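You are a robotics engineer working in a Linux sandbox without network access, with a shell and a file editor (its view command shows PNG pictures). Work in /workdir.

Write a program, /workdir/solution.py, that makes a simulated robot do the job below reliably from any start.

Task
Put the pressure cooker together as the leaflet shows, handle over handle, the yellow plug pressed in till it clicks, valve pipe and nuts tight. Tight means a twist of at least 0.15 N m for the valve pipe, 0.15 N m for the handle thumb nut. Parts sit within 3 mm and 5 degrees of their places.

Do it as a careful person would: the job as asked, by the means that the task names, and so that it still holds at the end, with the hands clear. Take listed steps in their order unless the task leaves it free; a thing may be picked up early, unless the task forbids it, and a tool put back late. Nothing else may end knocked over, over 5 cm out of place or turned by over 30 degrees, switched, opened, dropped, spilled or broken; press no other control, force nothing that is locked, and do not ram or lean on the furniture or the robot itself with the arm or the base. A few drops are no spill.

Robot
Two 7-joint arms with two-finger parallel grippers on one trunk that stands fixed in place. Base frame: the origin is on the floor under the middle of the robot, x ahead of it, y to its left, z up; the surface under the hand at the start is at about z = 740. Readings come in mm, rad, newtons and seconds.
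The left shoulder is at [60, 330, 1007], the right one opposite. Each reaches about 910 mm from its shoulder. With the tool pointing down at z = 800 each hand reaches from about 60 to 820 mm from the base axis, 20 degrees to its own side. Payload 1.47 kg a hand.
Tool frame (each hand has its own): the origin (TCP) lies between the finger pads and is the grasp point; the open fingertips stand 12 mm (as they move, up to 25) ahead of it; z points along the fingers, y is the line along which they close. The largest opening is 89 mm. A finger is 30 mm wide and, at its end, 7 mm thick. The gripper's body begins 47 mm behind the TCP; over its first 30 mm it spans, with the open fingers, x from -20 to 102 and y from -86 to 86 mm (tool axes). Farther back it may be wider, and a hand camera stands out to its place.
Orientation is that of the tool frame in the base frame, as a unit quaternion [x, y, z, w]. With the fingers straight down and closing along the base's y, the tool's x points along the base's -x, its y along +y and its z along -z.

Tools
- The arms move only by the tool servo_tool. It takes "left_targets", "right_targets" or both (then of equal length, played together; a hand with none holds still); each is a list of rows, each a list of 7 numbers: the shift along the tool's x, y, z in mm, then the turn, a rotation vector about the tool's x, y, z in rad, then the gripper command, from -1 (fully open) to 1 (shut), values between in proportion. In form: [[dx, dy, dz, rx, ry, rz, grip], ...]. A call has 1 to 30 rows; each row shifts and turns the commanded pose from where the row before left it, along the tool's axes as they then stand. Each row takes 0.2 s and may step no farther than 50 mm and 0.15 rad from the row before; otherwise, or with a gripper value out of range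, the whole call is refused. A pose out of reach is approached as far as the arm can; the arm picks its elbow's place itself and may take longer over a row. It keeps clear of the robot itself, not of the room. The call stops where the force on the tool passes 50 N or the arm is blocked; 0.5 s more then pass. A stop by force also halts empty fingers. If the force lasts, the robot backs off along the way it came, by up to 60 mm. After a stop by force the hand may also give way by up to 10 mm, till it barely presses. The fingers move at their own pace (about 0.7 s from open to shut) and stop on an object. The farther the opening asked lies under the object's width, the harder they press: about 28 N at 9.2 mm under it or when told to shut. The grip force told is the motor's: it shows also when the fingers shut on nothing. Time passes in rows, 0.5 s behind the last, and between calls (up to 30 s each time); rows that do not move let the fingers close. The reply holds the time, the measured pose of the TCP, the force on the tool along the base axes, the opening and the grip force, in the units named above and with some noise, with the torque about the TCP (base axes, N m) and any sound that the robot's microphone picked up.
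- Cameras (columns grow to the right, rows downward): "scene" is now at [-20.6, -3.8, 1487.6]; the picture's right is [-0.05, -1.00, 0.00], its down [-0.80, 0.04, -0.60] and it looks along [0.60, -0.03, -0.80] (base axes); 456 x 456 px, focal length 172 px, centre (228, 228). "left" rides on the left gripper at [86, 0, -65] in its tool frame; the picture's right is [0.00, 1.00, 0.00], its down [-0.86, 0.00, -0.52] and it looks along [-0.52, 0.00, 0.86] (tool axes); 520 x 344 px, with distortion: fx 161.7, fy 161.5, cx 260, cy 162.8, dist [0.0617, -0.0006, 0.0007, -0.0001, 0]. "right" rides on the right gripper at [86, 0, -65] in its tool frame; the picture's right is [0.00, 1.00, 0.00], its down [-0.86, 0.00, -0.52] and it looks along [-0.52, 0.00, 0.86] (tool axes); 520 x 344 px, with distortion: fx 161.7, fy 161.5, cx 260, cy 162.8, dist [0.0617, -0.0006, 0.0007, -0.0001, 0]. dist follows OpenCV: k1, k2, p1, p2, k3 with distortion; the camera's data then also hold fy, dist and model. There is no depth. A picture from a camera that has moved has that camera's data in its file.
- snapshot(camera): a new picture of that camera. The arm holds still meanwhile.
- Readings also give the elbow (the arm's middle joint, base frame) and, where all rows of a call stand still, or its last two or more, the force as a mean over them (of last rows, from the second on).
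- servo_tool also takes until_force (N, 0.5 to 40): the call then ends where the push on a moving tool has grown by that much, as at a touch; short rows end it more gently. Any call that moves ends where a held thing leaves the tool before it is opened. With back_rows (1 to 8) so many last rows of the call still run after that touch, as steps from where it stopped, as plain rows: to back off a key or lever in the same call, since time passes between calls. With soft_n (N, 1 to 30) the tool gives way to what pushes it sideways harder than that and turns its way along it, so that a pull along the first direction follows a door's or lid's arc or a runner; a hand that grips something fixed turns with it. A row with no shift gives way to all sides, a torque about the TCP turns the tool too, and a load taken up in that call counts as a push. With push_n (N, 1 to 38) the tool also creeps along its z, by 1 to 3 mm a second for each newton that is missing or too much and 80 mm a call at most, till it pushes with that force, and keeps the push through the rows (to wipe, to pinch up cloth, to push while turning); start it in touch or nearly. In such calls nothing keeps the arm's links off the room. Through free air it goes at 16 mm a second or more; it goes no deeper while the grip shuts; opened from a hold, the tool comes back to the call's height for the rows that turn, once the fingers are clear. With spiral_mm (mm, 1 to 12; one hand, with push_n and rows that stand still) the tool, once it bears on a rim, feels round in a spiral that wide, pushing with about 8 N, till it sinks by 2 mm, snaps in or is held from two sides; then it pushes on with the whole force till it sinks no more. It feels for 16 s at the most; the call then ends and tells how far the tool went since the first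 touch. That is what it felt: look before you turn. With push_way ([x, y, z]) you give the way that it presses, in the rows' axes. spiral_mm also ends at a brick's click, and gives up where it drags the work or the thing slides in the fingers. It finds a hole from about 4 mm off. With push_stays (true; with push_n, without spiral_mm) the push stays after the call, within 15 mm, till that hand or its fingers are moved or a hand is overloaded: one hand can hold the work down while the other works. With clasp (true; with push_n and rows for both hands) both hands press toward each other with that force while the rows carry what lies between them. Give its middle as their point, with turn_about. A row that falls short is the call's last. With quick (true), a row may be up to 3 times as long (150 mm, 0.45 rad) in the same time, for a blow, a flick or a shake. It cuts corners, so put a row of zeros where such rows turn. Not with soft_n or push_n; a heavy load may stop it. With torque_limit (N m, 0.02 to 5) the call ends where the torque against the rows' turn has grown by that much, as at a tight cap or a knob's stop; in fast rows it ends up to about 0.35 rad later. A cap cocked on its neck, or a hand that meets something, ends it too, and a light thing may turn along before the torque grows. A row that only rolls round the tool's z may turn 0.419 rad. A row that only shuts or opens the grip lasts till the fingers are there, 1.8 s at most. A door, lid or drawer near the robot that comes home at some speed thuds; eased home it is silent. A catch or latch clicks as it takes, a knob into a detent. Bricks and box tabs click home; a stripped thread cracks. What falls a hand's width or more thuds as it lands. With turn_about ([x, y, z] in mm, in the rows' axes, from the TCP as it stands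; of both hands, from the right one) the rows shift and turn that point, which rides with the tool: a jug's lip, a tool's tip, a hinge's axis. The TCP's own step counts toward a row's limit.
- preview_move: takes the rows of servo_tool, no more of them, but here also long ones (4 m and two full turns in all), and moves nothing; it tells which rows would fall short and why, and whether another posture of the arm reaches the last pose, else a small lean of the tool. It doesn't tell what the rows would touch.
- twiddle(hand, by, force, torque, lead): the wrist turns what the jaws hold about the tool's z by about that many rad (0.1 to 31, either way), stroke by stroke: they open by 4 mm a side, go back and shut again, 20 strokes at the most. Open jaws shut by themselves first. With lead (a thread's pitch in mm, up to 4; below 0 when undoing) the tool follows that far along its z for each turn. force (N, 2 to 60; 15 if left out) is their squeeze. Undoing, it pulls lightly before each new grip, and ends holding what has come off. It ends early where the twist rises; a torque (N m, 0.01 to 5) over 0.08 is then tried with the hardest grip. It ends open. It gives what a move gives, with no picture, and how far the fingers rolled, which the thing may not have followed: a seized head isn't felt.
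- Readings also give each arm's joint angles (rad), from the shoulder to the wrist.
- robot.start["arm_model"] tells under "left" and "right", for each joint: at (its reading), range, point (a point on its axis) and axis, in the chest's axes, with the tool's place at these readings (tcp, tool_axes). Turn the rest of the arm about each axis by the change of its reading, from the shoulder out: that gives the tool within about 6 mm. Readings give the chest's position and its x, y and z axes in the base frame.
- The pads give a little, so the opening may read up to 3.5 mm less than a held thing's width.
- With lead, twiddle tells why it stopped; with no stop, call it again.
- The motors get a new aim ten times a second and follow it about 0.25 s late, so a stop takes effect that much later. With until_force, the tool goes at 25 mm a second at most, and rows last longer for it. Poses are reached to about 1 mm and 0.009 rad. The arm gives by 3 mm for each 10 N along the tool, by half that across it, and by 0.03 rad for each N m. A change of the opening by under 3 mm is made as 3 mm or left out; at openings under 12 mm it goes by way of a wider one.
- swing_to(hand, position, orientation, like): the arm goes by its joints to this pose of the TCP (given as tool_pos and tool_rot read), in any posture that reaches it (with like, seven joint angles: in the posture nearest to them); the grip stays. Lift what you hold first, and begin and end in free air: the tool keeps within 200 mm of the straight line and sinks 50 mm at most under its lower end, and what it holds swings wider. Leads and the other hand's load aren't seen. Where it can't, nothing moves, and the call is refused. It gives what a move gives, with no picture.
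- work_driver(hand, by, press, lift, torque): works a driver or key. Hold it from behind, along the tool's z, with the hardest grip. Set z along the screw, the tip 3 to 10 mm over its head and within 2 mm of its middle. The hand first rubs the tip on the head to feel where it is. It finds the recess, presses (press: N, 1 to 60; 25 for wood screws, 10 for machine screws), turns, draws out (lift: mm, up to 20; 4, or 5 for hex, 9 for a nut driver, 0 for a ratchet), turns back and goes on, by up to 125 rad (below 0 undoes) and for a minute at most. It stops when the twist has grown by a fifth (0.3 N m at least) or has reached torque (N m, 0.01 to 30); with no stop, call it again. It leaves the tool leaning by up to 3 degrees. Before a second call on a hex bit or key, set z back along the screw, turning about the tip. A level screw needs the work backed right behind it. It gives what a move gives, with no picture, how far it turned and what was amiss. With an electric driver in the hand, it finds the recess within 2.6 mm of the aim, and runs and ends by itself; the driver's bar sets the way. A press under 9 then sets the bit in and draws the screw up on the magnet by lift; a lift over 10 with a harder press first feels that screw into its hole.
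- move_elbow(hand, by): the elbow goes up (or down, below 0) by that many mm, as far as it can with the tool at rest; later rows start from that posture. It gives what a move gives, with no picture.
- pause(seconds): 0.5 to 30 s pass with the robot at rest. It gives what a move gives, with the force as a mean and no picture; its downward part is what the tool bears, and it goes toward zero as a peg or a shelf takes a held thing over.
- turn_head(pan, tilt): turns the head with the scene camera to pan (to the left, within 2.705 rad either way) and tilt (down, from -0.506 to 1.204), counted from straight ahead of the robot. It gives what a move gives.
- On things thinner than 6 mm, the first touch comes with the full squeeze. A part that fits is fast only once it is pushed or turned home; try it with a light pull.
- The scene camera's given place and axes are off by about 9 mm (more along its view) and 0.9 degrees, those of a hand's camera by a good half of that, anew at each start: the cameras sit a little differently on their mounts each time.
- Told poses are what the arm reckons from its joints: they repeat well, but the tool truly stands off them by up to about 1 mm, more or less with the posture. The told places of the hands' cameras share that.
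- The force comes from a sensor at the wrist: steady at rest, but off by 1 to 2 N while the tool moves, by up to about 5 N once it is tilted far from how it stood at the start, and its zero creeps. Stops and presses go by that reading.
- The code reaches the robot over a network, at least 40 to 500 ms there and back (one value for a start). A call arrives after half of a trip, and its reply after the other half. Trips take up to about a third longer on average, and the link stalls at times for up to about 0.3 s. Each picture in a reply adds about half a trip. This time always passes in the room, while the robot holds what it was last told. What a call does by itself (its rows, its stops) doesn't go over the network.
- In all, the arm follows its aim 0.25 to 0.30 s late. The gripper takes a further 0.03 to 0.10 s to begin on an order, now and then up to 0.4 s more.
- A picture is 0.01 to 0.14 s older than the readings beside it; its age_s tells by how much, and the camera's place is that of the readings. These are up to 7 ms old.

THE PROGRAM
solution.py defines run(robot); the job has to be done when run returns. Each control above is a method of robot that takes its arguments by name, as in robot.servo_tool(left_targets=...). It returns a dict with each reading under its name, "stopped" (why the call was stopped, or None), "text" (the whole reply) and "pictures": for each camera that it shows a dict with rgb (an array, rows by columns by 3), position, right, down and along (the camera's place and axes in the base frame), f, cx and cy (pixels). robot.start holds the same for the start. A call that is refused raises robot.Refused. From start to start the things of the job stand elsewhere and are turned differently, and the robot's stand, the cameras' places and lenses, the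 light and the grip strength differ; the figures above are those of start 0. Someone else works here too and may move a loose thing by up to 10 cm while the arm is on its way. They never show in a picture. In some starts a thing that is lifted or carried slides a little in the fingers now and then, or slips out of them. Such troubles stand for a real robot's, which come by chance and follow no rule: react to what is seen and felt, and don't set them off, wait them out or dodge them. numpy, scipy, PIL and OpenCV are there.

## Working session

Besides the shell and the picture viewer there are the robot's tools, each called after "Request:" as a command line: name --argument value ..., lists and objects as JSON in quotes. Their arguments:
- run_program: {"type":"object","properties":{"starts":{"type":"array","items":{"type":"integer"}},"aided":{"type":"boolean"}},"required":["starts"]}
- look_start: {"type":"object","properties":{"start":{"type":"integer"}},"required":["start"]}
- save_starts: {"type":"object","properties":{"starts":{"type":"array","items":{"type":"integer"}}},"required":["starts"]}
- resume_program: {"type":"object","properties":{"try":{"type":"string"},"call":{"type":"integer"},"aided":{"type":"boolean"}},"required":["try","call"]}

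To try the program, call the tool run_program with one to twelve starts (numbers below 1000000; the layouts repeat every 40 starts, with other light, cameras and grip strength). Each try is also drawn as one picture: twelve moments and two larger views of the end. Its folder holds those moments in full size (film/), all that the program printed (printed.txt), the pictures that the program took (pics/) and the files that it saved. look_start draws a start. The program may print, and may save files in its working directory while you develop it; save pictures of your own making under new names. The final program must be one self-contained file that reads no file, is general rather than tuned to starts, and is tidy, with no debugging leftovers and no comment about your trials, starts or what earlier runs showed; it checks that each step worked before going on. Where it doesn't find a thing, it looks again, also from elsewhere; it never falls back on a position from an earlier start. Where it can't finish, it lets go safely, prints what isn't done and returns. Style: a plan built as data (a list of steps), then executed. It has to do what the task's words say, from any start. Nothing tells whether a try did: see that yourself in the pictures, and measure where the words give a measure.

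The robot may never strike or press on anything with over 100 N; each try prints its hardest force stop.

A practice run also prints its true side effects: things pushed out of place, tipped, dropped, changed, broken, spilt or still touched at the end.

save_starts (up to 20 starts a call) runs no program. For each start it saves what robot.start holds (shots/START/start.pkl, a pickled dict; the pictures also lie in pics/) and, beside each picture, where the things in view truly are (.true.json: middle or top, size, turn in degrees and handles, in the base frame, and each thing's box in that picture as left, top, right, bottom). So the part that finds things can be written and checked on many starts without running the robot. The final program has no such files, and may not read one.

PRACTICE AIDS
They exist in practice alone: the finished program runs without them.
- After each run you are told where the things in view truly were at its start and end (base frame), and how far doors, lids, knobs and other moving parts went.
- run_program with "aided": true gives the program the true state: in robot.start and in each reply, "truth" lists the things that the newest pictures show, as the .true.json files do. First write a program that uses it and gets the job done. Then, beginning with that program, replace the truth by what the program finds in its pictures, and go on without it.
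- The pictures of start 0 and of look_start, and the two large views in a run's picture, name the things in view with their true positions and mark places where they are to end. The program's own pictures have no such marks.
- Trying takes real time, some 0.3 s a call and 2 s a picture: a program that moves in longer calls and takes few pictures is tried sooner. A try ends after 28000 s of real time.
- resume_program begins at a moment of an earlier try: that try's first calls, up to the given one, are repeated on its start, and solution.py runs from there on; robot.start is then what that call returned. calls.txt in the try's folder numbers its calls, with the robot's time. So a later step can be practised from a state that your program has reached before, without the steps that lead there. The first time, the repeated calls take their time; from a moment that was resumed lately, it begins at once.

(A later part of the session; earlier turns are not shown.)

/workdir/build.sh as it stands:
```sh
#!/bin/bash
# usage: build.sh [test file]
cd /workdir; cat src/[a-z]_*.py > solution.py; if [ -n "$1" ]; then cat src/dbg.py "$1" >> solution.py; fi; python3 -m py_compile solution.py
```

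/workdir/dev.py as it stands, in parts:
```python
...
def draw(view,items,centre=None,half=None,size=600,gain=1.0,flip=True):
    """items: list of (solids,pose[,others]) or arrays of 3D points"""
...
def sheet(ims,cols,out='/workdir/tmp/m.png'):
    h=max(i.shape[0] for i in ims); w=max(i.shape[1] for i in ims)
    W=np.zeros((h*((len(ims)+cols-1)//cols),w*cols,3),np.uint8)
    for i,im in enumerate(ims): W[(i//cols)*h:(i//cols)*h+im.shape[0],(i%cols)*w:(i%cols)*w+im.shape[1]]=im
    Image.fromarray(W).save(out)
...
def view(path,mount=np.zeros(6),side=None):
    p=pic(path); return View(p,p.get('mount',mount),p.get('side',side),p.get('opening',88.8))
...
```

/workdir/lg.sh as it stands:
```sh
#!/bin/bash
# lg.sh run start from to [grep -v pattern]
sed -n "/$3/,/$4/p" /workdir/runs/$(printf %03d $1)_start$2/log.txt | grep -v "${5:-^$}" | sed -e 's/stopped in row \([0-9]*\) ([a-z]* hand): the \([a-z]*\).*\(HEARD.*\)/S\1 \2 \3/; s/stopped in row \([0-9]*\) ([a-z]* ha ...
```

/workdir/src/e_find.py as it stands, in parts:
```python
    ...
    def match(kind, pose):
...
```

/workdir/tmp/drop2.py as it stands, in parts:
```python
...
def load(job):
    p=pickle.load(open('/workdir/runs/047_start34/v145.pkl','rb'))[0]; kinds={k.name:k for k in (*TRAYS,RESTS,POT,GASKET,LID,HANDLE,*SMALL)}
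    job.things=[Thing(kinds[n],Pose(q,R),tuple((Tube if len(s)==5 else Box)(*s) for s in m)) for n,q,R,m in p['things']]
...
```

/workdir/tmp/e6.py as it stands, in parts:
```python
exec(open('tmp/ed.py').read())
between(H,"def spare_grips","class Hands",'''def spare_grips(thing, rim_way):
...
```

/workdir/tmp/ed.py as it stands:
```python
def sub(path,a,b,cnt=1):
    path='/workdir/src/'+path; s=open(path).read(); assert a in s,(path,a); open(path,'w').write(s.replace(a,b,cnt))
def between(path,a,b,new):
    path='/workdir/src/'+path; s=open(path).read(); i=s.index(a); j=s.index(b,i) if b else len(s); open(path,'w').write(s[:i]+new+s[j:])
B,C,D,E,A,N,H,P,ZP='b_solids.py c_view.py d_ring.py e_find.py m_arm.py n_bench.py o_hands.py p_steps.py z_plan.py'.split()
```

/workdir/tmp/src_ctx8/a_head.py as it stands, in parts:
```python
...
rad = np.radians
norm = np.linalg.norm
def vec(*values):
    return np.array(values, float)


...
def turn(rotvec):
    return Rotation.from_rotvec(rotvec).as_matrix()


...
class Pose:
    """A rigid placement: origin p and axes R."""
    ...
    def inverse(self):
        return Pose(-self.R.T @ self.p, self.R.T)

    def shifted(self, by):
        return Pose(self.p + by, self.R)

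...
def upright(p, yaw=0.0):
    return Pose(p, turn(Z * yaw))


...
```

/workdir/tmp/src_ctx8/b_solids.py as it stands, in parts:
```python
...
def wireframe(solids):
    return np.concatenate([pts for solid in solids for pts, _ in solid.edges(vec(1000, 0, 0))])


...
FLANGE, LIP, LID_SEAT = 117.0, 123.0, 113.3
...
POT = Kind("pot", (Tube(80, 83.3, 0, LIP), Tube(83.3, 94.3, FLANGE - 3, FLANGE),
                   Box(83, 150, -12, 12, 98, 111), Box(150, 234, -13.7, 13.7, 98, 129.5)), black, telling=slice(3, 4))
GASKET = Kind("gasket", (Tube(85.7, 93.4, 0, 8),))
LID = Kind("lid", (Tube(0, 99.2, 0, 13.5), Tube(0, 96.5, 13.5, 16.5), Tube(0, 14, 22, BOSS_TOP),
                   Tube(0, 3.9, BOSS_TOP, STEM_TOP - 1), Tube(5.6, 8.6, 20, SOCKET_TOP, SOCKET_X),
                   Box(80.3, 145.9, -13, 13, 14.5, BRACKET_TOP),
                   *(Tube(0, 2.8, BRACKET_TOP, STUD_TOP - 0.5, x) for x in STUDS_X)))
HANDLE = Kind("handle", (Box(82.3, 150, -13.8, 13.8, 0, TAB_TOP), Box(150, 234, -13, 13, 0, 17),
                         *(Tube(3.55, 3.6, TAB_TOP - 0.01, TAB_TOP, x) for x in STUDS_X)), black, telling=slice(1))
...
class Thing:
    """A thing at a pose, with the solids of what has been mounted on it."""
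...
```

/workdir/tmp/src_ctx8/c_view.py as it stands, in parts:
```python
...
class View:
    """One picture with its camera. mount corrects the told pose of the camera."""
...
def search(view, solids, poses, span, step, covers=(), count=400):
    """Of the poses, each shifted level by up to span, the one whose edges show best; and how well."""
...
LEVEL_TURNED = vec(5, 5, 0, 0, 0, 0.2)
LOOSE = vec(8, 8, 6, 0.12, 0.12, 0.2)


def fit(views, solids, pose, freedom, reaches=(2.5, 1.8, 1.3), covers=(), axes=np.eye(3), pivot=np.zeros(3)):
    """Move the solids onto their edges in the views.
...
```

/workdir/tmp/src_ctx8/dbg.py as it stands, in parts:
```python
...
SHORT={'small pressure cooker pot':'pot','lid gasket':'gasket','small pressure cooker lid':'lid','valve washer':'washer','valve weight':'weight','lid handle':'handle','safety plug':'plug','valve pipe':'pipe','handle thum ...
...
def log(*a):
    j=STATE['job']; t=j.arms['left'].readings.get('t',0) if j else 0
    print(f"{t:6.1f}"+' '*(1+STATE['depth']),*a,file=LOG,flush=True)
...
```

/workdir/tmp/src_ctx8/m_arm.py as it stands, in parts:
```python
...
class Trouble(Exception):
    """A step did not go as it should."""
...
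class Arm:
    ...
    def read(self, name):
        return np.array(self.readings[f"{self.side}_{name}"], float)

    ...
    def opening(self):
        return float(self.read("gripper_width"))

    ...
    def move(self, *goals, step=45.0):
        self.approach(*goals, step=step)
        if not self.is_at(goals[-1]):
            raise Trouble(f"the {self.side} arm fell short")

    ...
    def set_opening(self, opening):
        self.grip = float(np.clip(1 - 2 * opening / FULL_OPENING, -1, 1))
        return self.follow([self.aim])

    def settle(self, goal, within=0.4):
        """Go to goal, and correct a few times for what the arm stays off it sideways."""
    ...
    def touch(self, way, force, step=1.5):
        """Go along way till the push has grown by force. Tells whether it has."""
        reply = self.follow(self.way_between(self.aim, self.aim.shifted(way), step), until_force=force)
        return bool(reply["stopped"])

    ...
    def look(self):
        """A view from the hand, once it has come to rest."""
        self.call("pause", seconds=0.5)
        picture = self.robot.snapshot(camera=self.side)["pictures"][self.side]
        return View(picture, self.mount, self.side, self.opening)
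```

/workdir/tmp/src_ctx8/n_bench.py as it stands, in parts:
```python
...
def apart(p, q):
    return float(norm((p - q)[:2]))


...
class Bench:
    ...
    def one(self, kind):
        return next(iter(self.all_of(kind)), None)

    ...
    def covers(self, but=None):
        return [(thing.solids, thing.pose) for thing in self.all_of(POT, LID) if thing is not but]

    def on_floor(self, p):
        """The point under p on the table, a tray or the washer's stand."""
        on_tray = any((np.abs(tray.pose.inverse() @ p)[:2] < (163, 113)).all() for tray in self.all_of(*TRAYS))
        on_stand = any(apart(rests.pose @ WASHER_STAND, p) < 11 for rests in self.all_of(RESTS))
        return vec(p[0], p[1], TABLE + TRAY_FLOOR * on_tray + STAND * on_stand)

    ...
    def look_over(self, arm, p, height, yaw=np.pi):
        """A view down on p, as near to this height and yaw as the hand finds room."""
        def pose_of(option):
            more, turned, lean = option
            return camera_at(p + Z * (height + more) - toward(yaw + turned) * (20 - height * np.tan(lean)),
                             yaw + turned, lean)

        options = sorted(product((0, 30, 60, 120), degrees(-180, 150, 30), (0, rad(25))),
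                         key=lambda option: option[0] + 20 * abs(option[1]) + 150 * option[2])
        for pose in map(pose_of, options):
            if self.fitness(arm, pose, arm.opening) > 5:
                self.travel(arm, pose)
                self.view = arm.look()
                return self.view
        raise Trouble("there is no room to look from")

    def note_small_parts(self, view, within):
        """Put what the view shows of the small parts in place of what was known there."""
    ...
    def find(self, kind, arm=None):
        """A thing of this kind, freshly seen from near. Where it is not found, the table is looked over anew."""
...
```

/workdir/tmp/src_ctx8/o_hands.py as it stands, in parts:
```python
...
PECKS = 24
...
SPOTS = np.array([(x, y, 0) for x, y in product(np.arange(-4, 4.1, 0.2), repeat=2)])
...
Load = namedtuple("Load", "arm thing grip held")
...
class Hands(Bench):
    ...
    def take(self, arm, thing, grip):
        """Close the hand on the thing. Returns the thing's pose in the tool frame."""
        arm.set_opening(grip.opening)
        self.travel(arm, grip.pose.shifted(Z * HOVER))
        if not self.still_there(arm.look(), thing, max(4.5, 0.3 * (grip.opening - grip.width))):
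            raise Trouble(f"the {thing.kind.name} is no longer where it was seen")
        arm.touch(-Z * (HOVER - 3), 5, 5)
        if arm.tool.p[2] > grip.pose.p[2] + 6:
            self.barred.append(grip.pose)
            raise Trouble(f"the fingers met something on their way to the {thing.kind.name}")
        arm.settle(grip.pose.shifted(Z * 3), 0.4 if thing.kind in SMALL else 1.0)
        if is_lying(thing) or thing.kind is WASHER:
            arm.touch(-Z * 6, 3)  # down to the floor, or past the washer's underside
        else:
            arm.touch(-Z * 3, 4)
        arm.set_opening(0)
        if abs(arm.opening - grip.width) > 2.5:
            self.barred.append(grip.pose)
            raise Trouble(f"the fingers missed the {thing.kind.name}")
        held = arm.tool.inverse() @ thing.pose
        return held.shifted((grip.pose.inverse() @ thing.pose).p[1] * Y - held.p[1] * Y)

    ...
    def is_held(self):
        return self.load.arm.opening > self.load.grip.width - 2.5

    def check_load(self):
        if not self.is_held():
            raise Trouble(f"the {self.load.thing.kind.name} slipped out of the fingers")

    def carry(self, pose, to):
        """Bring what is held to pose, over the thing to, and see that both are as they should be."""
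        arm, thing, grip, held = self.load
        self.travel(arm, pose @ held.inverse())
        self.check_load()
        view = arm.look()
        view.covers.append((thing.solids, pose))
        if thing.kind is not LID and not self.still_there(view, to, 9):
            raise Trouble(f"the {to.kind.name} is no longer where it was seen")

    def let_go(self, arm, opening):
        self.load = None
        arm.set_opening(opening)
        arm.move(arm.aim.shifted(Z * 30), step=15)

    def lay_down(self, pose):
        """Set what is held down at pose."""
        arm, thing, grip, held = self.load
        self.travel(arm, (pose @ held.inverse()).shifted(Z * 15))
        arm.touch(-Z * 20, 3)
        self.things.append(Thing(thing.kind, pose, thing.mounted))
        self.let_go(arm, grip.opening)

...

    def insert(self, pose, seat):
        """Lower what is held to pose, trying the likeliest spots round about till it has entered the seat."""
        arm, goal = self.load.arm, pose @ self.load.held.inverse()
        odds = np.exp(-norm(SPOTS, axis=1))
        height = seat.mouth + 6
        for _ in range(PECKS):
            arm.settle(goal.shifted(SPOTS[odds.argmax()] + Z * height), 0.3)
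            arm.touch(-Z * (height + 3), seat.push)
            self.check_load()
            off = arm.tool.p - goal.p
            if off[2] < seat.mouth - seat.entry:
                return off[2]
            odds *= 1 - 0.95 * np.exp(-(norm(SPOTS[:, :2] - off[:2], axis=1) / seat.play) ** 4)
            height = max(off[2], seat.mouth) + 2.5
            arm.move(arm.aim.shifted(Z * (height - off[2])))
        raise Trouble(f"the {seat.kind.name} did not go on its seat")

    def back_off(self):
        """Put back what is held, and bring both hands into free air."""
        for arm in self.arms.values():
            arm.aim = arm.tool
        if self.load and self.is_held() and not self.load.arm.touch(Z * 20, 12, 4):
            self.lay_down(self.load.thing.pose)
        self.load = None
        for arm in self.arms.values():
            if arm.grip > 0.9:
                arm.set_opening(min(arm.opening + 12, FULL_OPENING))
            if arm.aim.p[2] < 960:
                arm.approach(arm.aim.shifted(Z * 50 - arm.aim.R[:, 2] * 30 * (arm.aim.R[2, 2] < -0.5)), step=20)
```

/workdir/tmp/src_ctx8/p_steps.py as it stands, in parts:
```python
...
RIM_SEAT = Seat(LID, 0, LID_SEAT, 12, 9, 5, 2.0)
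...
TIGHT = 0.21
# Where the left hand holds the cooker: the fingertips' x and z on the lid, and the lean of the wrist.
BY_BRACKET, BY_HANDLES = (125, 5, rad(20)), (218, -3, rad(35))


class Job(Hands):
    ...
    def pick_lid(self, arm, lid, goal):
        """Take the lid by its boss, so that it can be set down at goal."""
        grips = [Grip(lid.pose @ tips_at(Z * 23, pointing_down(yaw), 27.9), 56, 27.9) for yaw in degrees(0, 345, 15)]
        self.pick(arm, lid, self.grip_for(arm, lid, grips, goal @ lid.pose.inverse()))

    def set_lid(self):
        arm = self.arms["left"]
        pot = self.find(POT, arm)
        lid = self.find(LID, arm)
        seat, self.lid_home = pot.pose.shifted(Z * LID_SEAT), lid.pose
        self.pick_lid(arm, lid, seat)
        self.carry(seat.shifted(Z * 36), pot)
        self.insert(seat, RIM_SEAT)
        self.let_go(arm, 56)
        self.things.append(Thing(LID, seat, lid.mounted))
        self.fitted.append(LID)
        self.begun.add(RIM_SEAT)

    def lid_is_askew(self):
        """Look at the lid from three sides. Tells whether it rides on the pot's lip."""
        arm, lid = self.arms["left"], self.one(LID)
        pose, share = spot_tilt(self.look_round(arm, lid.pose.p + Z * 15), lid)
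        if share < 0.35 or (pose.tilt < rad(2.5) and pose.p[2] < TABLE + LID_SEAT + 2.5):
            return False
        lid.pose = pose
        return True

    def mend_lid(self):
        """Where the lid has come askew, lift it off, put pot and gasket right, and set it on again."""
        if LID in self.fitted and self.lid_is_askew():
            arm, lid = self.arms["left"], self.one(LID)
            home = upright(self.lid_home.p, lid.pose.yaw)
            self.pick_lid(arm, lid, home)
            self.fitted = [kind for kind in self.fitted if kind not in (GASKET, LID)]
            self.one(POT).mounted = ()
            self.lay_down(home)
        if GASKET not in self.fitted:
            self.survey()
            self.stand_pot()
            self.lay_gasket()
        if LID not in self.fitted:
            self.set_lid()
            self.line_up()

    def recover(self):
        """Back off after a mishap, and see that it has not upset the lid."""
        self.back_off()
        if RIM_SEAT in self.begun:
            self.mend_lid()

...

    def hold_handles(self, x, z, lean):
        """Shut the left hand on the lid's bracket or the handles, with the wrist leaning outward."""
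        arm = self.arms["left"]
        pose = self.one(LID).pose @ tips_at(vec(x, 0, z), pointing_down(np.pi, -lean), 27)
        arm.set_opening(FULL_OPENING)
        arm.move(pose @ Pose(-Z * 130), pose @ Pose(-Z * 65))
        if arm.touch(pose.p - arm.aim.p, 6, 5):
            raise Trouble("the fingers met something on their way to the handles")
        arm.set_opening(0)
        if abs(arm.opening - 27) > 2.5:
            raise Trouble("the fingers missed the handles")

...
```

```bash
cd /workdir && python3 - <<'E'
exec(open('tmp/ed.py').read())
sub(C,'''LOOSE = vec(8, 8, 6, 0.12, 0.12, 0.2)
''','''LOOSE = vec(8, 8, 6, 0.12, 0.12, 0.2)
IN_FINGERS = vec(2, 1, 6, 0.05, 0.12, 0.05)
''')
sub(H,'''    def carry(self, pose, to):''','''    def note_slide(self, view):
        """Correct how a large thing sits in the fingers, where the view shows that it has slid."""
        arm, thing, grip, held = self.load
        tool, pads, pts = arm.tool, Z * 18, wireframe(thing.solids)
        starts = [tool @ Pose(pads + Z * z, turn(Y * angle)) @ Pose(-pads) @ held
                  for z, angle in product((0, 4, 8), (0, -0.08, 0.08))]
        fits = [fit([view], thing.solids, start, IN_FINGERS, (3, 2, 1.3), axes=tool.R, pivot=held.inverse() @ pads)
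                for start in starts]
        pose, share = max(fits, key=lambda found: found[1] + 0.04 * (found is fits[0]))
        if share > 0.5 and norm(pose @ pts - tool @ held @ pts, axis=1).max() > 4:
            self.load = Load(arm, thing, grip, tool.inverse() @ pose)

    def carry(self, pose, to):''')
sub(H,'''        view = arm.look()
        view.covers.append((thing.solids, pose))
''','''        view = arm.look()
        if thing.kind in (LID, HANDLE):
            self.note_slide(view)
        view.covers.append((thing.solids, pose))
''')
between(H,'    def insert(self','    def back_off','''    def insert(self, pose, seat):
        """Lower what is held to pose, trying the likeliest spots round about till it has entered the seat.

        A part that has slid in the fingers meets the seat's mouth sooner, so the highest contact marks the mouth.
        """
        arm, goal = self.load.arm, pose @ self.load.held.inverse()
        contacts, mouth, height = [], seat.mouth, seat.mouth + 6
        for _ in range(PECKS):
            odds = np.exp(-norm(SPOTS, axis=1))
            for miss in (off for off in contacts if off[2] >= mouth - seat.entry):
                odds *= 1 - 0.95 * np.exp(-(norm(SPOTS[:, :2] - miss[:2], axis=1) / seat.play) ** 4)
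            arm.settle(goal.shifted(SPOTS[odds.argmax()] + Z * height), 0.3)
            arm.touch(-Z * (height + 3), seat.push)
            self.check_load()
            off = arm.tool.p - goal.p
            if off[2] < mouth - seat.entry:
                return off[2]
            contacts.append(off)
            mouth = max(mouth, off[2] - 1)
            height = max(off[2] + 5, mouth + 2.5)
            arm.move(arm.aim.shifted(Z * (height - off[2])))
        raise Trouble(f"the {seat.kind.name} did not go on its seat")

''')
between(P,'    def set_lid(self','    def lid_is_askew','''    def note_lid_left(self):
        """Note the lid where it has left the fingers: on the pot, if that stands under it."""
        arm, lid, _, held = self.load
        pose, pot = arm.tool @ held, self.one(POT).pose
        on_pot = apart(pose.p, pot.p) < 50
        self.things.append(Thing(LID, upright(pot.p + Z * LID_SEAT if on_pot else self.on_floor(pose.p), pose.yaw), lid.mounted))
        if on_pot:
            self.fitted.append(LID)
            self.begun.add(RIM_SEAT)

    def set_lid(self):
        arm = self.arms["left"]
        if LID not in self.fitted:
            pot = self.find(POT, arm)
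            lid = self.find(LID, arm)
            seat, self.lid_home = pot.pose.shifted(Z * LID_SEAT), lid.pose
            self.pick_lid(arm, lid, seat)
            self.carry(seat.shifted(Z * 36), pot)
            self.insert(seat, RIM_SEAT)
            self.note_lid_left()
            self.let_go(arm, 56)

''')
sub(P,'''            self.pick_lid(arm, lid, home)
            self.fitted = [kind for kind in self.fitted if kind not in (GASKET, LID)]
            self.one(POT).mounted = ()
            self.lay_down(home)
''','''            self.fitted.remove(LID)
            self.pick_lid(arm, lid, home)
            self.lay_down(home)
            self.fitted.remove(GASKET)
            self.one(POT).mounted = ()
''')
sub(P,'''        """Back off after a mishap, and see that it has not upset the lid."""
''','''        """Back off after a mishap, and see that it has not upset the lid."""
        if self.load and self.load.thing.kind is LID and not self.is_held():
            self.note_lid_left()
''')
E
W=150 ./lg.sh 51 32 "===== screw the valve" "===== turn the lid back" "coverage\|^.*fit \[" | awk '$1>560' | head -75
```

```text
 568.6 . right {uf: 3} [541.9 -20.1 926.6] F [-0.4 -0.3 0.6] Tz 0.03 w 22.1 S10 force
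 568.6 < insert 5.10
 573.5 . right {tl: 0.08,push_n: 8} [541.7 -19.7 925.5] F [-3.9 -0.5 7.3] Tz 0.05 w 22.1 
 575.9 . right  [541.9 -21. 925.6] F [-1.3 -0.1 -0.1] Tz 0.02 w 31.4 
 578.3 > run_down seat valve pipe 8
 578.3 > sight right seat valve pipe
 583.8 look #58 right [483.2,-55.2,969.7] y30.6 t180 w 31.4 | lid[530,0,877]y121t0 washer[543,-20,891]y-89t0 pipe[542,-20,911]y-178t0
 583.8 spot_turn 121 score 0.40
 583.8 < sight [541.7,-19.9,891.9] y120.7 t0
 593.7 . right  [541.9 -19.7 920.3] F [-0.8 -0.8 0.4] Tz 0.02 w 22.1 
 599.8 . right {tl: 0.08,push_n: 8} [541.8 -20.2 919.6] F [-2.3 -1.9 8.9] Tz 0.04 w 22.1 
 602.2 . right  [541.9 -20.1 919.6] F [-0.7 -0.1 0. ] Tz 0.02 w 30.7 
 607.6 . right  [541.7 -19.5 920.6] F [-1.5 -0.9 1.7] Tz 0.04 w 22.1 
 612.8 . right {tl: 0.08,push_n: 8} [542.1 -19.8 919.5] F [-1.7 -2.5 8.7] Tz 0.04 w 22.1 
 616.7 . right  [541.6 -19.9 920.1] F [-0.2 -0.5 0.2] Tz 0.02 w 30.7 
 622.2 . right  [541.5 -20.2 920.2] F [-0.6 0.7 0.3] Tz 0.02 w 22.1 
 627.7 . right {tl: 0.08,push_n: 8} [541.5 -19.8 919.5] F [-5.3 -2.5 9.5] Tz 0.04 w 22.1 
 631.6 . right  [541.6 -20.2 920. ] F [-0.8 -0.6 0.1] Tz 0.02 w 31.4 
 632.8 < run_down False
 632.8 > run_down seat valve pipe 8
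 632.8 > sight right seat valve pipe
 638.3 look #59 right [484.5,-54.2,970.2] y30.7 t180 w 31.4 | lid[530,0,877]y120t0 washer[542,-20,891]y-89t0 plug[567,-63,884]y-162t0 pipe[542,-20,909
 638.3 spot_turn 121 score 0.39
 638.3 < sight [541.5,-19.9,891.9] y120.6 t0
 649.1 . right  [542.3 -19.9 920.8] F [ 1.6 -0.1 0. ] Tz 0.02 w 22.1 
 655.2 . right {tl: 0.08,push_n: 8} [542.1 -19.5 920.2] F [-2.4 -1.5 7.8] Tz 0.04 w 22.1 
 657.6 . right  [542.2 -20.4 920. ] F [-0.7 0. 0. ] Tz 0.02 w 31.4 
 663.9 . right  [541.8 -20.1 920.1] F [1.7 0.6 1. ] Tz 0.01 w 22.1 
 669.5 . right {tl: 0.08,push_n: 8} [541.7 -20.3 919.1] F [ 0.2 -1.6 7.5] Tz 0.04 w 22.1 
 671.8 . right  [540.6 -20. 918.4] F [-0.4 0. 0.2] Tz 0.02 w 30.7 
 677.3 . right  [541.6 -19.8 919.7] F [ 0. 0.4 -0.4] Tz 0.01 w 22.1 
 678.7 . right {tl: 0.08,push_n: 8} [541.7 -20.3 919.2] F [-0.1 -0.1 -0.2] Tz 0.03 w 22.1 S3 torque
 680.0 . right  [541.6 -19.9 919.5] F [-0.1 -0.2 -0.4] Tz 0.02 w 31.4 
 681.1 < run_down True
 681.1 > tighten seat valve pipe (125,5,0.35)
 681.1 > sight right seat valve pipe
 686.4 look #60 right [484.0,-54.7,970.2] y30.7 t180 w 31.4 | lid[530,0,877]y120t0 washer[542,-20,890]y-89t0 plug[567,-63,884]y-162t0 pipe[542,-20,907
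 686.4 spot_turn 121 score 0.39
 686.4 < sight [541.2,-19.8,891.9] y120.5 t0
 690.4 > hold_handles 125 5 0.35
 691.9 . left  [ 398.7 450.4 1017.2] F [-0.2 0.2 0.1] Tz 0.0 w 88.8 
 699.9 . left {uf: 6} [473.3 94.7 880.3] F [-0.1 1. 0.5] Tz -0.01 w 88.8 
 701.6 . left  [473.2 95.1 880.3] F [-0.6 1.9 0.8] Tz 0.01 w 26.1 
 702.9 . right  [541. -20. 919.4] F [-0.1 -0.1 0.2] Tz 0.01 w 31.4 
 709.4 . right  [541.3 -19.9 919.8] F [-0.9 -0.2 0.1] Tz 0.05 w 21.4 
 710.5 . right  [541.1 -19.8 919.8] F [-0.5 -0.6 0.3] Tz 0.1 w 21.4 
 711.6 . right  [541.1 -19.9 919.8] F [-0.6 -0.4 0.3] Tz 0.15 w 21.4 
 712.7 . right  [541.9 -20.5 921.5] F [-2. -2.8 3.4] Tz 0.2 w 21.4 
 713.8 . right  [541.9 -20.3 921.5] F [-0.8 -2.5 2.6] Tz 0.2 w 21.4 
 714.9 . right  [541.5 -19.7 921.3] F [-1.1 -2.3 3.2] Tz 0.24 w 22.1 
 716.2 . right  [540.8 -20.2 920.2] F [-1.2 -1. 2. ] Tz -0.01 w 30.7 
 717.7 . left  [473.2 95.3 880.4] F [-0.2 0.9 0.6] Tz -0.01 w 60.1 
 724.7 . right  [540.9 -19.6 954.8] F [-0.5 -0.4 0. ] Tz 0.02 w 30.7 
 724.7 < tighten True
 724.7 > sight right seat valve pipe
 729.8 look #61 right [483.8,-53.5,968.8] y30.4 t180 w 30.7 | lid[535,-1,881]y122t3 plug[573,-63,891]y-161t3 pipe[545,-20,912]y43t3
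 729.8 spot_turn 122 score 0.36
 729.8 < sight [546.0,-20.8,891.9] y121.9 t0
 729.8 > feel_top [546.0,-20.8,891.9] y121.9 t0 valve pipe
 732.5 . right  [483.8 -53.5 968.8] F [-0.6 0. 0.2] Tz 0.02 w 0.0 
 737.8 . right {uf: 4} [546.4 -21.1 949.8] F [-0.6 -0.3 0.3] Tz 0.02 w 0.0 S10 force
 737.8 < feel_top 4.10
 739.3 . right  [546.3 -20.9 949.8] F [-0.8 -0.1 -0.1] Tz 0.02 w 39.9 
 740.6 !!!!! screw the valve pipe tight Trouble(the valve pipe is not down on its seat)
 740.6 > recover
 740.6 > back_off
 740.6 > mend_lid
 740.6 > lid_is_askew
 748.2 . left  [543.9 -33.2 982.9] F [0. 0. 0.2] Tz 0.01 w 60.1 
 749.6 look #62 left [543.5,-32.9,982.6] y78.6 t180 w 60.1 | lid[535,-1,880]y122t3 washer[547,-20,895]y-87t3 plug[574,-63,890]y-160t3 pipe[546,-20,911
 758.4 look #63 left [555.1,-14.7,982.4] y-150.6 t180 w 60.1 | lid[535,-1,880]y122t3 washer[547,-20,895]y-87t3 plug[574,-63,890]y-160t3 pipe[546,-20,9
 764.5 look #64 left [535.4,-14.3,983.0] y-35.6 t180 w 60.1 | lid[535,-1,880]y122t3 washer[547,-20,895]y-87t3 plug[574,-63,890]y-160t3 pipe[546,-20,91
 764.5 spot_turn 121 score 0.40
 764.5 spot_turn 122 score 0.52
 764.5 spot_turn 122 score 0.40
```

```bash
cd /workdir && n=$(grep -n "missed the valve pipe" runs/051_start5/log.txt | head -1 | cut -d: -f1); sed -n "$((n-22)),$((n+12))p" runs/051_start5/log.txt | grep -v "fit \[\|spot_turn" | sed -e 's/  */ /g; s/, /,/g' | cut -c1-190
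```

```text
 650.2 < sight [540.9,30.0,891.9] y121.8 t0
 662.0 . right {} [541. 29.8 920. ] F [-0.1 -0.3 -0.1] Tz 0.0 w 21.4 
 667.5 . right {'torque_limit': 0.08,'push_n': 8} [541. 30.4 919.4] F [-2.4 -2.4 7. ] Tz 0.02 w 21.4 
 670.8 . right {} [540.9 30.6 920.6] F [ 0. -0.5 -0.2] Tz 0.0 w 30.8 
 676.2 . right {} [540.4 30.1 919.8] F [-1.1 -0.3 0. ] Tz 0.0 w 21.4 
 681.8 . right {'torque_limit': 0.08,'push_n': 8} [541.3 29.2 918.6] F [ 0. -0.2 0.2] Tz -0.07 w 21.4 stopped in row 22 (right hand): the torque grew by the amount asked; t 
 683.1 . right {} [541.3 29.2 918.5] F [-0.2 -0.4 -0.1] Tz 0.01 w 30.8 
 684.1 < run_down True
 684.1 > tighten seat valve pipe (125,5,0.35)
 684.1 > sight right seat valve pipe
 689.6 look #66 right [484.6,-6.1,969.8] y31.5 t180 w 30.8 | lid[529,50,877]y122t0 plug[567,-12,884]y-150t0 pipe[541,30,907]y56t0
 689.6 < sight [540.9,30.1,891.9] y121.8 t0
 693.5 > hold_handles 125 5 0.35
 695.5 . left {} [ 399.7 450. 1020. ] F [ 0.4 -0.1 0. ] Tz 0.02 w 88.9 
 703.5 . left {'until_force': 6} [470.3 143.9 880.8] F [0.2 0. 0.4] Tz 0.01 w 88.9 
 705.3 . left {} [471. 144. 881.1] F [ 0.9 -0.9 0.5] Tz 0.02 w 26.1 
 706.5 . right {} [540.8 30.3 919.6] F [-0.3 -0.3 -0.5] Tz 0.0 w 30.8 
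 712.7 . right {} [540.8 30.4 919.3] F [ 0. -0.2 -0.1] Tz 0.07 w 27.7 
 712.7 ! tighten Trouble('the fingers missed the valve pipe on its thread')
 712.7 !!!!! screw the valve pipe tight Trouble('the fingers missed the valve pipe on its thread')
 712.7 > recover
 712.7 > back_off
 714.0 . left {} [471. 143.9 880.8] F [ 0.1 -0.5 -0.1] Tz 0.03 w 37.1 
 716.9 . right {} [540.7 30.4 919.8] F [-0.4 -0.5 -0.5] Tz 0.0 w 39.4 
 718.6 > mend_lid
 718.6 > lid_is_askew
 725.2 . left {} [539.7 18.6 984. ] F [ 0.4 -0.3 -0.2] Tz 0.01 w 37.1 
 726.5 look #67 left [539.8,19.0,984.3] y82.8 t180 w 37.1 | lid[528,51,877]y122t0 washer[540,31,891]y-80t0 plug[568,-11,884]y-149t0 pipe[541,31,907]y72t0
 735.4 look #68 left [550.2,37.5,984.4] y-146.5 t180 w 37.1 | lid[528,51,877]y122t0 washer[540,31,891]y-80t0 plug[568,-11,884]y-149t0 pipe[541,31,907]y72t0
 741.2 look #69 left [529.9,36.6,983.9] y-31.9 t180 w 37.1 | lid[528,51,877]y122t0 plug[568,-11,884]y-149t0 pipe[541,31,907]y72t0
```

```bash
cd /workdir && cat > tmp/tg.py <<'E'
import glob,re,sys,numpy as np
for f in sorted(glob.glob('/workdir/runs/0*/log.txt')):
    r,s=map(int,re.match(r'.*/(\d+)_start(\d+)/',f).groups())
    if r<int(sys.argv[1]): continue
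    cur=None
    for l in open(f):
        m=re.search(r'> tighten seat (\w+)',l)
        if m: cur=(m[1],[]); continue
        if cur is None: continue
        m=re.search(r"\. right \{\} \[([^\]]*)\] F \[([^\]]*)\] Tz ([-\d.]+) w ([\d.]+)",l)
        if m and float(m[4])<29: cur[1].append([*map(float,m[1].split()),*map(float,m[2].split()),float(m[3]),float(m[4])])
        if '< tighten' in l or '! tighten' in l:
            A=np.array(cur[1])
            if len(A) and cur[0]==sys.argv[2]: print(f"{r}/{s} n{len(A)} dz{(A[:,2]-A[0,2]).max():.1f} Fxy{np.hypot(A[:,3],A[:,4]).max():.1f} Fz{A[:,5].min():.1f},{A[:,5].max():.1f} w{A[:,7].min()}-{A[:,7].max()} {l.split()[3][:5]}",end=' | ')
            cur=None
E
python3 tmp/tg.py 37 valve
```

```text
37/1 n5 dz0.2 Fxy1.0 Fz-0.2,0.1 w21.6-21.6 True | 37/10 n3 dz0.0 Fxy0.3 Fz-0.1,0.1 w21.4-21.4 True | 37/11 n3 dz0.0 Fxy0.8 Fz0.1,0.3 w21.7-21.7 True | 37/15 n2 dz0.0 Fxy2.8 Fz-0.1,0.1 w22.1-22.1 True | 37/16 n5 dz0.0 Fxy0.6 Fz0.1,0.4 w21.6-22.1 True | 37/17 n9 dz1.1 Fxy1.6 Fz-0.7,0.1 w21.8-22.9 True | 37/21 n2 dz0.0 Fxy1.0 Fz0.4,0.7 w21.5-21.5 True | 37/4 n4 dz0.0 Fxy0.9 Fz-0.6,-0.2 w21.6-21.6 True | 37/6 n5 dz0.0 Fxy1.0 Fz0.4,0.8 w21.6-21.6 True | 37/7 n3 dz0.0 Fxy1.9 Fz-0.1,0.7 w21.7-21.7 True | 37/9 n4 dz0.0 Fxy1.4 Fz-0.3,0.5 w21.6-22.0 True | 43/1 n6 dz0.0 Fxy0.8 Fz-0.2,0.2 w21.6-22.1 True | 44/17 n6 dz0.0 Fxy0.9 Fz-0.4,0.0 w21.5-21.8 True | 44/18 n6 dz0.0 Fxy3.0 Fz-0.3,0.8 w21.6-21.6 True | 44/19 n3 dz0.0 Fxy0.6 Fz0.4,0.7 w21.6-21.6 True | 44/23 n4 dz0.0 Fxy3.2 Fz0.0,0.4 w21.4-21.4 True | 44/24 n5 dz0.0 Fxy1.1 Fz-0.1,0.2 w21.4-21.4 True | 44/25 n6 dz0.0 Fxy1.6 Fz0.4,1.0 w21.4-21.8 True | 44/26 n5 dz0.0 Fxy0.8 Fz0.4,1.2 w21.7-22.0 True | 44/27 n10 dz0.0 Fxy2.6 Fz-0.3,1.4 w21.6-22.0 True | 44/28 n5 dz0.0 Fxy0.8 Fz-0.3,0.3 w21.7-21.7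 True | 51/12 n2 dz0.0 Fxy0.4 Fz0.2,0.2 w21.6-21.6 True | 51/20 n3 dz0.0 Fxy1.1 Fz0.3,0.6 w21.6-21.6 True | 51/24 n5 dz0.0 Fxy1.8 Fz-0.4,1.3 w21.4-21.4 True | 51/25 n6 dz0.0 Fxy1.8 Fz0.1,0.7 w21.8-22.2 True | 51/29 n6 dz0.0 Fxy3.6 Fz-0.4,0.5 w21.6-22.1 True | 51/32 n6 dz1.7 Fxy3.4 Fz0.1,3.4 w21.4-22.1 True | 51/32 n6 dz0.0 Fxy3.0 Fz0.1,1.4 w21.4-22.1 True | 51/34 n3 dz0.0 Fxy0.5 Fz-0.7,-0.4 w21.6-21.6 True | 51/37 n5 dz0.0 Fxy3.3 Fz-0.3,0.7 w21.7-21.7 True | 51/39 n6 dz0.0 Fxy1.7 Fz0.2,1.3 w21.6-21.6 True | 51/5 n1 dz0.0 Fxy0.2 Fz-0.1,-0.1 w27.7-27.7 Troub | 51/5 n4 dz0.0 Fxy3.2 Fz0.1,0.3 w21.4-21.4 True | 
```

```bash
cd /workdir && for s in 5 32; do awk '{for(i=1;i<=NF;i++) if($i+0>704 && $i+0<714 && i<5 && i>1){print; break}}' runs/051_start$s/calls.txt | cut -c1-90; done; head -3 runs/051_start5/calls.txt | cut -c1-120
cat > tmp/x1.py <<'E'
def run(robot):
    for k in range(2):
        r=robot.pause(seconds=0.5)
        print({k:r[k] for k in r if k.endswith(('_pos','_force','width','torque'))})
        for c in ('left','right','scene')[:3-2*k]:
            s=robot.snapshot(camera=c)
            pickle.dump(s['pictures'][c],open(f'p{k}{c}.pkl','wb'))
            print(c,[(SHORT[t['name']],t['centre'],t['yaw'],t['tilt']) for t in s.get('truth') or [] if t['name'] in SHORT and t['centre'][2]>800])
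E
./build.sh tmp/x1.py
```

```text
402 705.3 s servo_tool
403 706.5 s servo_tool
404 707.8 s pause
405 709.1 s pause
406 710.4 s pause
407 711.5 s servo_tool
408 712.7 s servo_tool
381 704.3 s pause
382 705.7 s pause
383 707.0 s pause
384 708.1 s servo_tool
385 709.4 s servo_tool
386 710.5 s servo_tool
387 711.6 s servo_tool
388 712.7 s servo_tool
389 713.8 s servo_tool
1 5.5 s servo_tool
2 6.8 s pause
3 7.1 s snapshot
```

Request:
resume_program --try "051_start5" --call 408 --aided true

```text
start 5: the program ran to its end; ended at 717 s after 6 calls; force stops 0; side effects: cooker lid is still touched; picture: runs/053_start5/film.png
truly, at the start (base frame, mm): small pressure cooker pot middle [617.0, 77.0, 805.0], turned -90.0 degrees; lid gasket middle [660.0, -244.0, 756.0], turned -93.0 degrees; small pressure cooker lid middle [640.0, 394.0, 767.0], turned -175.0 degrees; valve washer middle [687.0, -210.0, 753.0], turned -93.0 degrees; valve weight middle [498.0, -299.0, 757.0], turned 99.0 degrees; lid handle middle [489.0, 380.0, 753.0], turned -85.0 degrees; safety plug middle [490.0, -331.0, 752.0], turned -159.0 degrees; valve pipe middle [678.0, -280.0, 759.0], turned -93.0 degrees; handle thumb nut middle [511.0, -137.0, 752.0], turned 35.0 degrees; handle thumb nut middle [527.0, -245.0, 752.0], turned 14.0 degrees; beige tray middle [610.0, -241.0, 746.0], turned -93.0 degrees; brown tray middle [613.0, 392.0, 746.0], turned -85.0 degrees
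truly, at the end (base frame, mm): small pressure cooker pot middle [507.0, 91.0, 805.0], turned 120.0 degrees; small pressure cooker lid middle [527.0, 51.0, 887.0], turned 122.0 degrees; valve washer middle [538.0, 34.0, 904.0], turned -81.0 degrees; valve weight middle [569.0, -219.0, 757.0], turned 69.0 degrees; lid handle middle [489.0, 380.0, 753.0], turned -85.0 degrees; safety plug middle [564.0, -10.0, 903.0], turned -150.0 degrees; valve pipe middle [537.0, 35.0, 920.0], turned 71.0 degrees; handle thumb nut middle [510.0, -137.0, 752.0], turned 35.0 degrees; brown tray middle [613.0, 392.0, 746.0], turned -85.0 degrees; beige tray middle [610.0, -241.0, 746.0], turned -93.0 degrees
{'left_tool_pos': [471.0, 144.1, 879.6], 'left_force': [0.2, -0.4, -0.1], 'left_wrist_torque': [0.26, 0.21, -0.09], 'left_gripper_width': 25.7, 'left_grip_force': 28.1, 'right_tool_pos': [540.7, 30.6, 919.5], 'right_force': [0.2, 0.0, -0.3], 'right_wrist_torque': [0.13, 0.06, 0.07], 'right_gripper_width': 27.7, 'right_grip_force': 28.2}
left [('pot', [507.0, 91.0, 805.0], 120.0, 0), ('gasket', [542.0, 30.0, 861.0], -87.0, 0), ('lid', [527.0, 52.0, 887.0], 122.0, 7), ('washer', [537.0, 34.0, 904.0], -81.0, 7), ('plug', [564.0, -10.0, 904.0], -150.0, 7), ('pipe', [537.0, 35.0, 920.0], 71.0, 7)]
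right [('pot', [507.0, 91.0, 805.0], 120.0, 0), ('gasket', [542.0, 30.0, 861.0], -87.0, 0), ('lid', [527.0, 52.0, 887.0], 122.0, 7), ('washer', [537.0, 34.0, 904.0], -81.0, 7), ('plug', [564.0, -10.0, 904.0], -150.0, 7), ('pipe', [537.0, 35.0, 920.0], 71.0, 7)]
scene [('pot', [507.0, 91.0, 805.0], 120.0, 0), ('lid', [527.0, 52.0, 887.0], 122.0, 7), ('washer', [537.0, 34.0, 904.0], -81.0, 7), ('plug', [564.0, -10.0, 904.0], -150.0, 7), ('pipe', [537.0, 35.0, 920.0], 71.0, 7)]
{'left_tool_pos': [471.0, 144.1, 879.7], 'left_force': [0.1, -0.4, -0.3], 'left_wrist_torque': [0.31, 0.15, -0.03], 'left_gripper_width': 25.7, 'left_grip_force': 27.8, 'right_tool_pos': [540.8, 30.5, 919.5], 'right_force': [0.1, 0.2, -0.1], 'right_wrist_torque': [0.03, 0.07, 0.0], 'right_gripper_width': 27.7, 'right_grip_force': 27.8}
left [('pot', [507.0, 91.0, 805.0], 120.0, 0), ('lid', [527.0, 51.0, 887.0], 122.0, 7), ('washer', [538.0, 34.0, 904.0], -81.0, 7), ('plug', [564.0, -10.0, 903.0], -150.0, 7), ('pipe', [537.0, 35.0, 920.0], 71.0, 7)]
```

Request:
resume_program --try "051_start32" --call 388 --aided true

```text
start 32: the program ran to its end; ended at 718 s after 6 calls; force stops 0; side effects: cooker pot is still touched; cooker lid is still touched; cooker washer is still touched; cooker pipe is still touched; picture: runs/054_start32/film.png
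truly, at the start (base frame, mm): small pressure cooker pot middle [622.0, -53.0, 805.0], turned -3.0 degrees; lid gasket middle [665.0, -335.0, 756.0], turned -90.0 degrees; small pressure cooker lid middle [653.0, 365.0, 767.0], turned 109.0 degrees; valve washer middle [690.0, -300.0, 753.0], turned -90.0 degrees; valve weight middle [625.0, -335.0, 757.0], turned -90.0 degrees; lid handle middle [469.0, 356.0, 753.0], turned -90.0 degrees; safety plug middle [517.0, -289.0, 752.0], turned 8.0 degrees; valve pipe middle [685.0, -370.0, 759.0], turned -90.0 degrees; handle thumb nut middle [509.0, -184.0, 748.0], turned -2.0 degrees; handle thumb nut middle [521.0, -329.0, 752.0], turned 119.0 degrees
truly, at the end (base frame, mm): small pressure cooker pot middle [512.0, 39.0, 805.0], turned 123.0 degrees; lid gasket middle [551.0, -21.0, 861.0], turned -87.0 degrees; small pressure cooker lid middle [532.0, -2.0, 884.0], turned 121.0 degrees; valve washer middle [544.0, -22.0, 899.0], turned -88.0 degrees; valve weight middle [625.0, -335.0, 757.0], turned -90.0 degrees; lid handle middle [469.0, 356.0, 753.0], turned -90.0 degrees; safety plug middle [570.0, -65.0, 893.0], turned -162.0 degrees; valve pipe middle [543.0, -22.0, 915.0], turned 47.0 degrees; handle thumb nut middle [509.0, -184.0, 748.0], turned -2.0 degrees; brown tray middle [600.0, 341.0, 746.0], turned -91.0 degrees; beige tray middle [615.0, -335.0, 746.0], turned -90.0 degrees
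{'left_tool_pos': [474.5, 95.0, 881.4], 'left_force': [2.9, 0.5, 1.5], 'left_wrist_torque': [-0.07, 0.1, 0.01], 'left_gripper_width': 25.7, 'left_grip_force': 27.5, 'right_tool_pos': [542.0, -20.7, 921.4], 'right_force': [-1.3, -2.1, 2.8], 'right_wrist_torque': [0.16, -0.29, 0.14], 'right_gripper_width': 21.4, 'right_grip_force': 27.9}
left [('pot', [512.0, 39.0, 805.0], 123.0, 0), ('gasket', [551.0, -21.0, 861.0], -87.0, 0), ('lid', [532.0, -2.0, 884.0], 121.0, 2), ('washer', [544.0, -22.0, 899.0], -88.0, 2), ('plug', [570.0, -65.0, 893.0], -162.0, 2), ('pipe', [543.0, -22.0, 915.0], 47.0, 2)]
right [('pot', [512.0, 39.0, 805.0], 123.0, 0), ('gasket', [551.0, -21.0, 861.0], -87.0, 0), ('lid', [532.0, -2.0, 884.0], 121.0, 2), ('washer', [544.0, -22.0, 899.0], -88.0, 2), ('plug', [570.0, -65.0, 893.0], -162.0, 2), ('pipe', [543.0, -22.0, 915.0], 47.0, 2)]
scene [('pot', [512.0, 39.0, 805.0], 123.0, 0), ('gasket', [551.0, -21.0, 861.0], -87.0, 0), ('lid', [532.0, -2.0, 884.0], 121.0, 2), ('washer', [544.0, -22.0, 899.0], -88.0, 2), ('plug', [570.0, -65.0, 893.0], -162.0, 2), ('pipe', [543.0, -22.0, 915.0], 47.0, 2)]
{'left_tool_pos': [474.5, 95.0, 881.4], 'left_force': [2.9, 0.2, 1.4], 'left_wrist_torque': [-0.04, 0.1, 0.05], 'left_gripper_width': 25.7, 'left_grip_force': 27.8, 'right_tool_pos': [542.1, -20.6, 921.4], 'right_force': [-1.1, -2.1, 2.9], 'right_wrist_torque': [0.17, -0.27, 0.11], 'right_gripper_width': 21.4, 'right_grip_force': 28.2}
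left [('pot', [512.0, 39.0, 805.0], 123.0, 0), ('gasket', [551.0, -21.0, 861.0], -87.0, 0), ('lid', [532.0, -2.0, 884.0], 121.0, 2), ('washer', [544.0, -22.0, 899.0], -88.0, 2), ('plug', [570.0, -65.0, 893.0], -162.0, 2), ('pipe', [543.0, -22.0, 915.0], 47.0, 2)]
```

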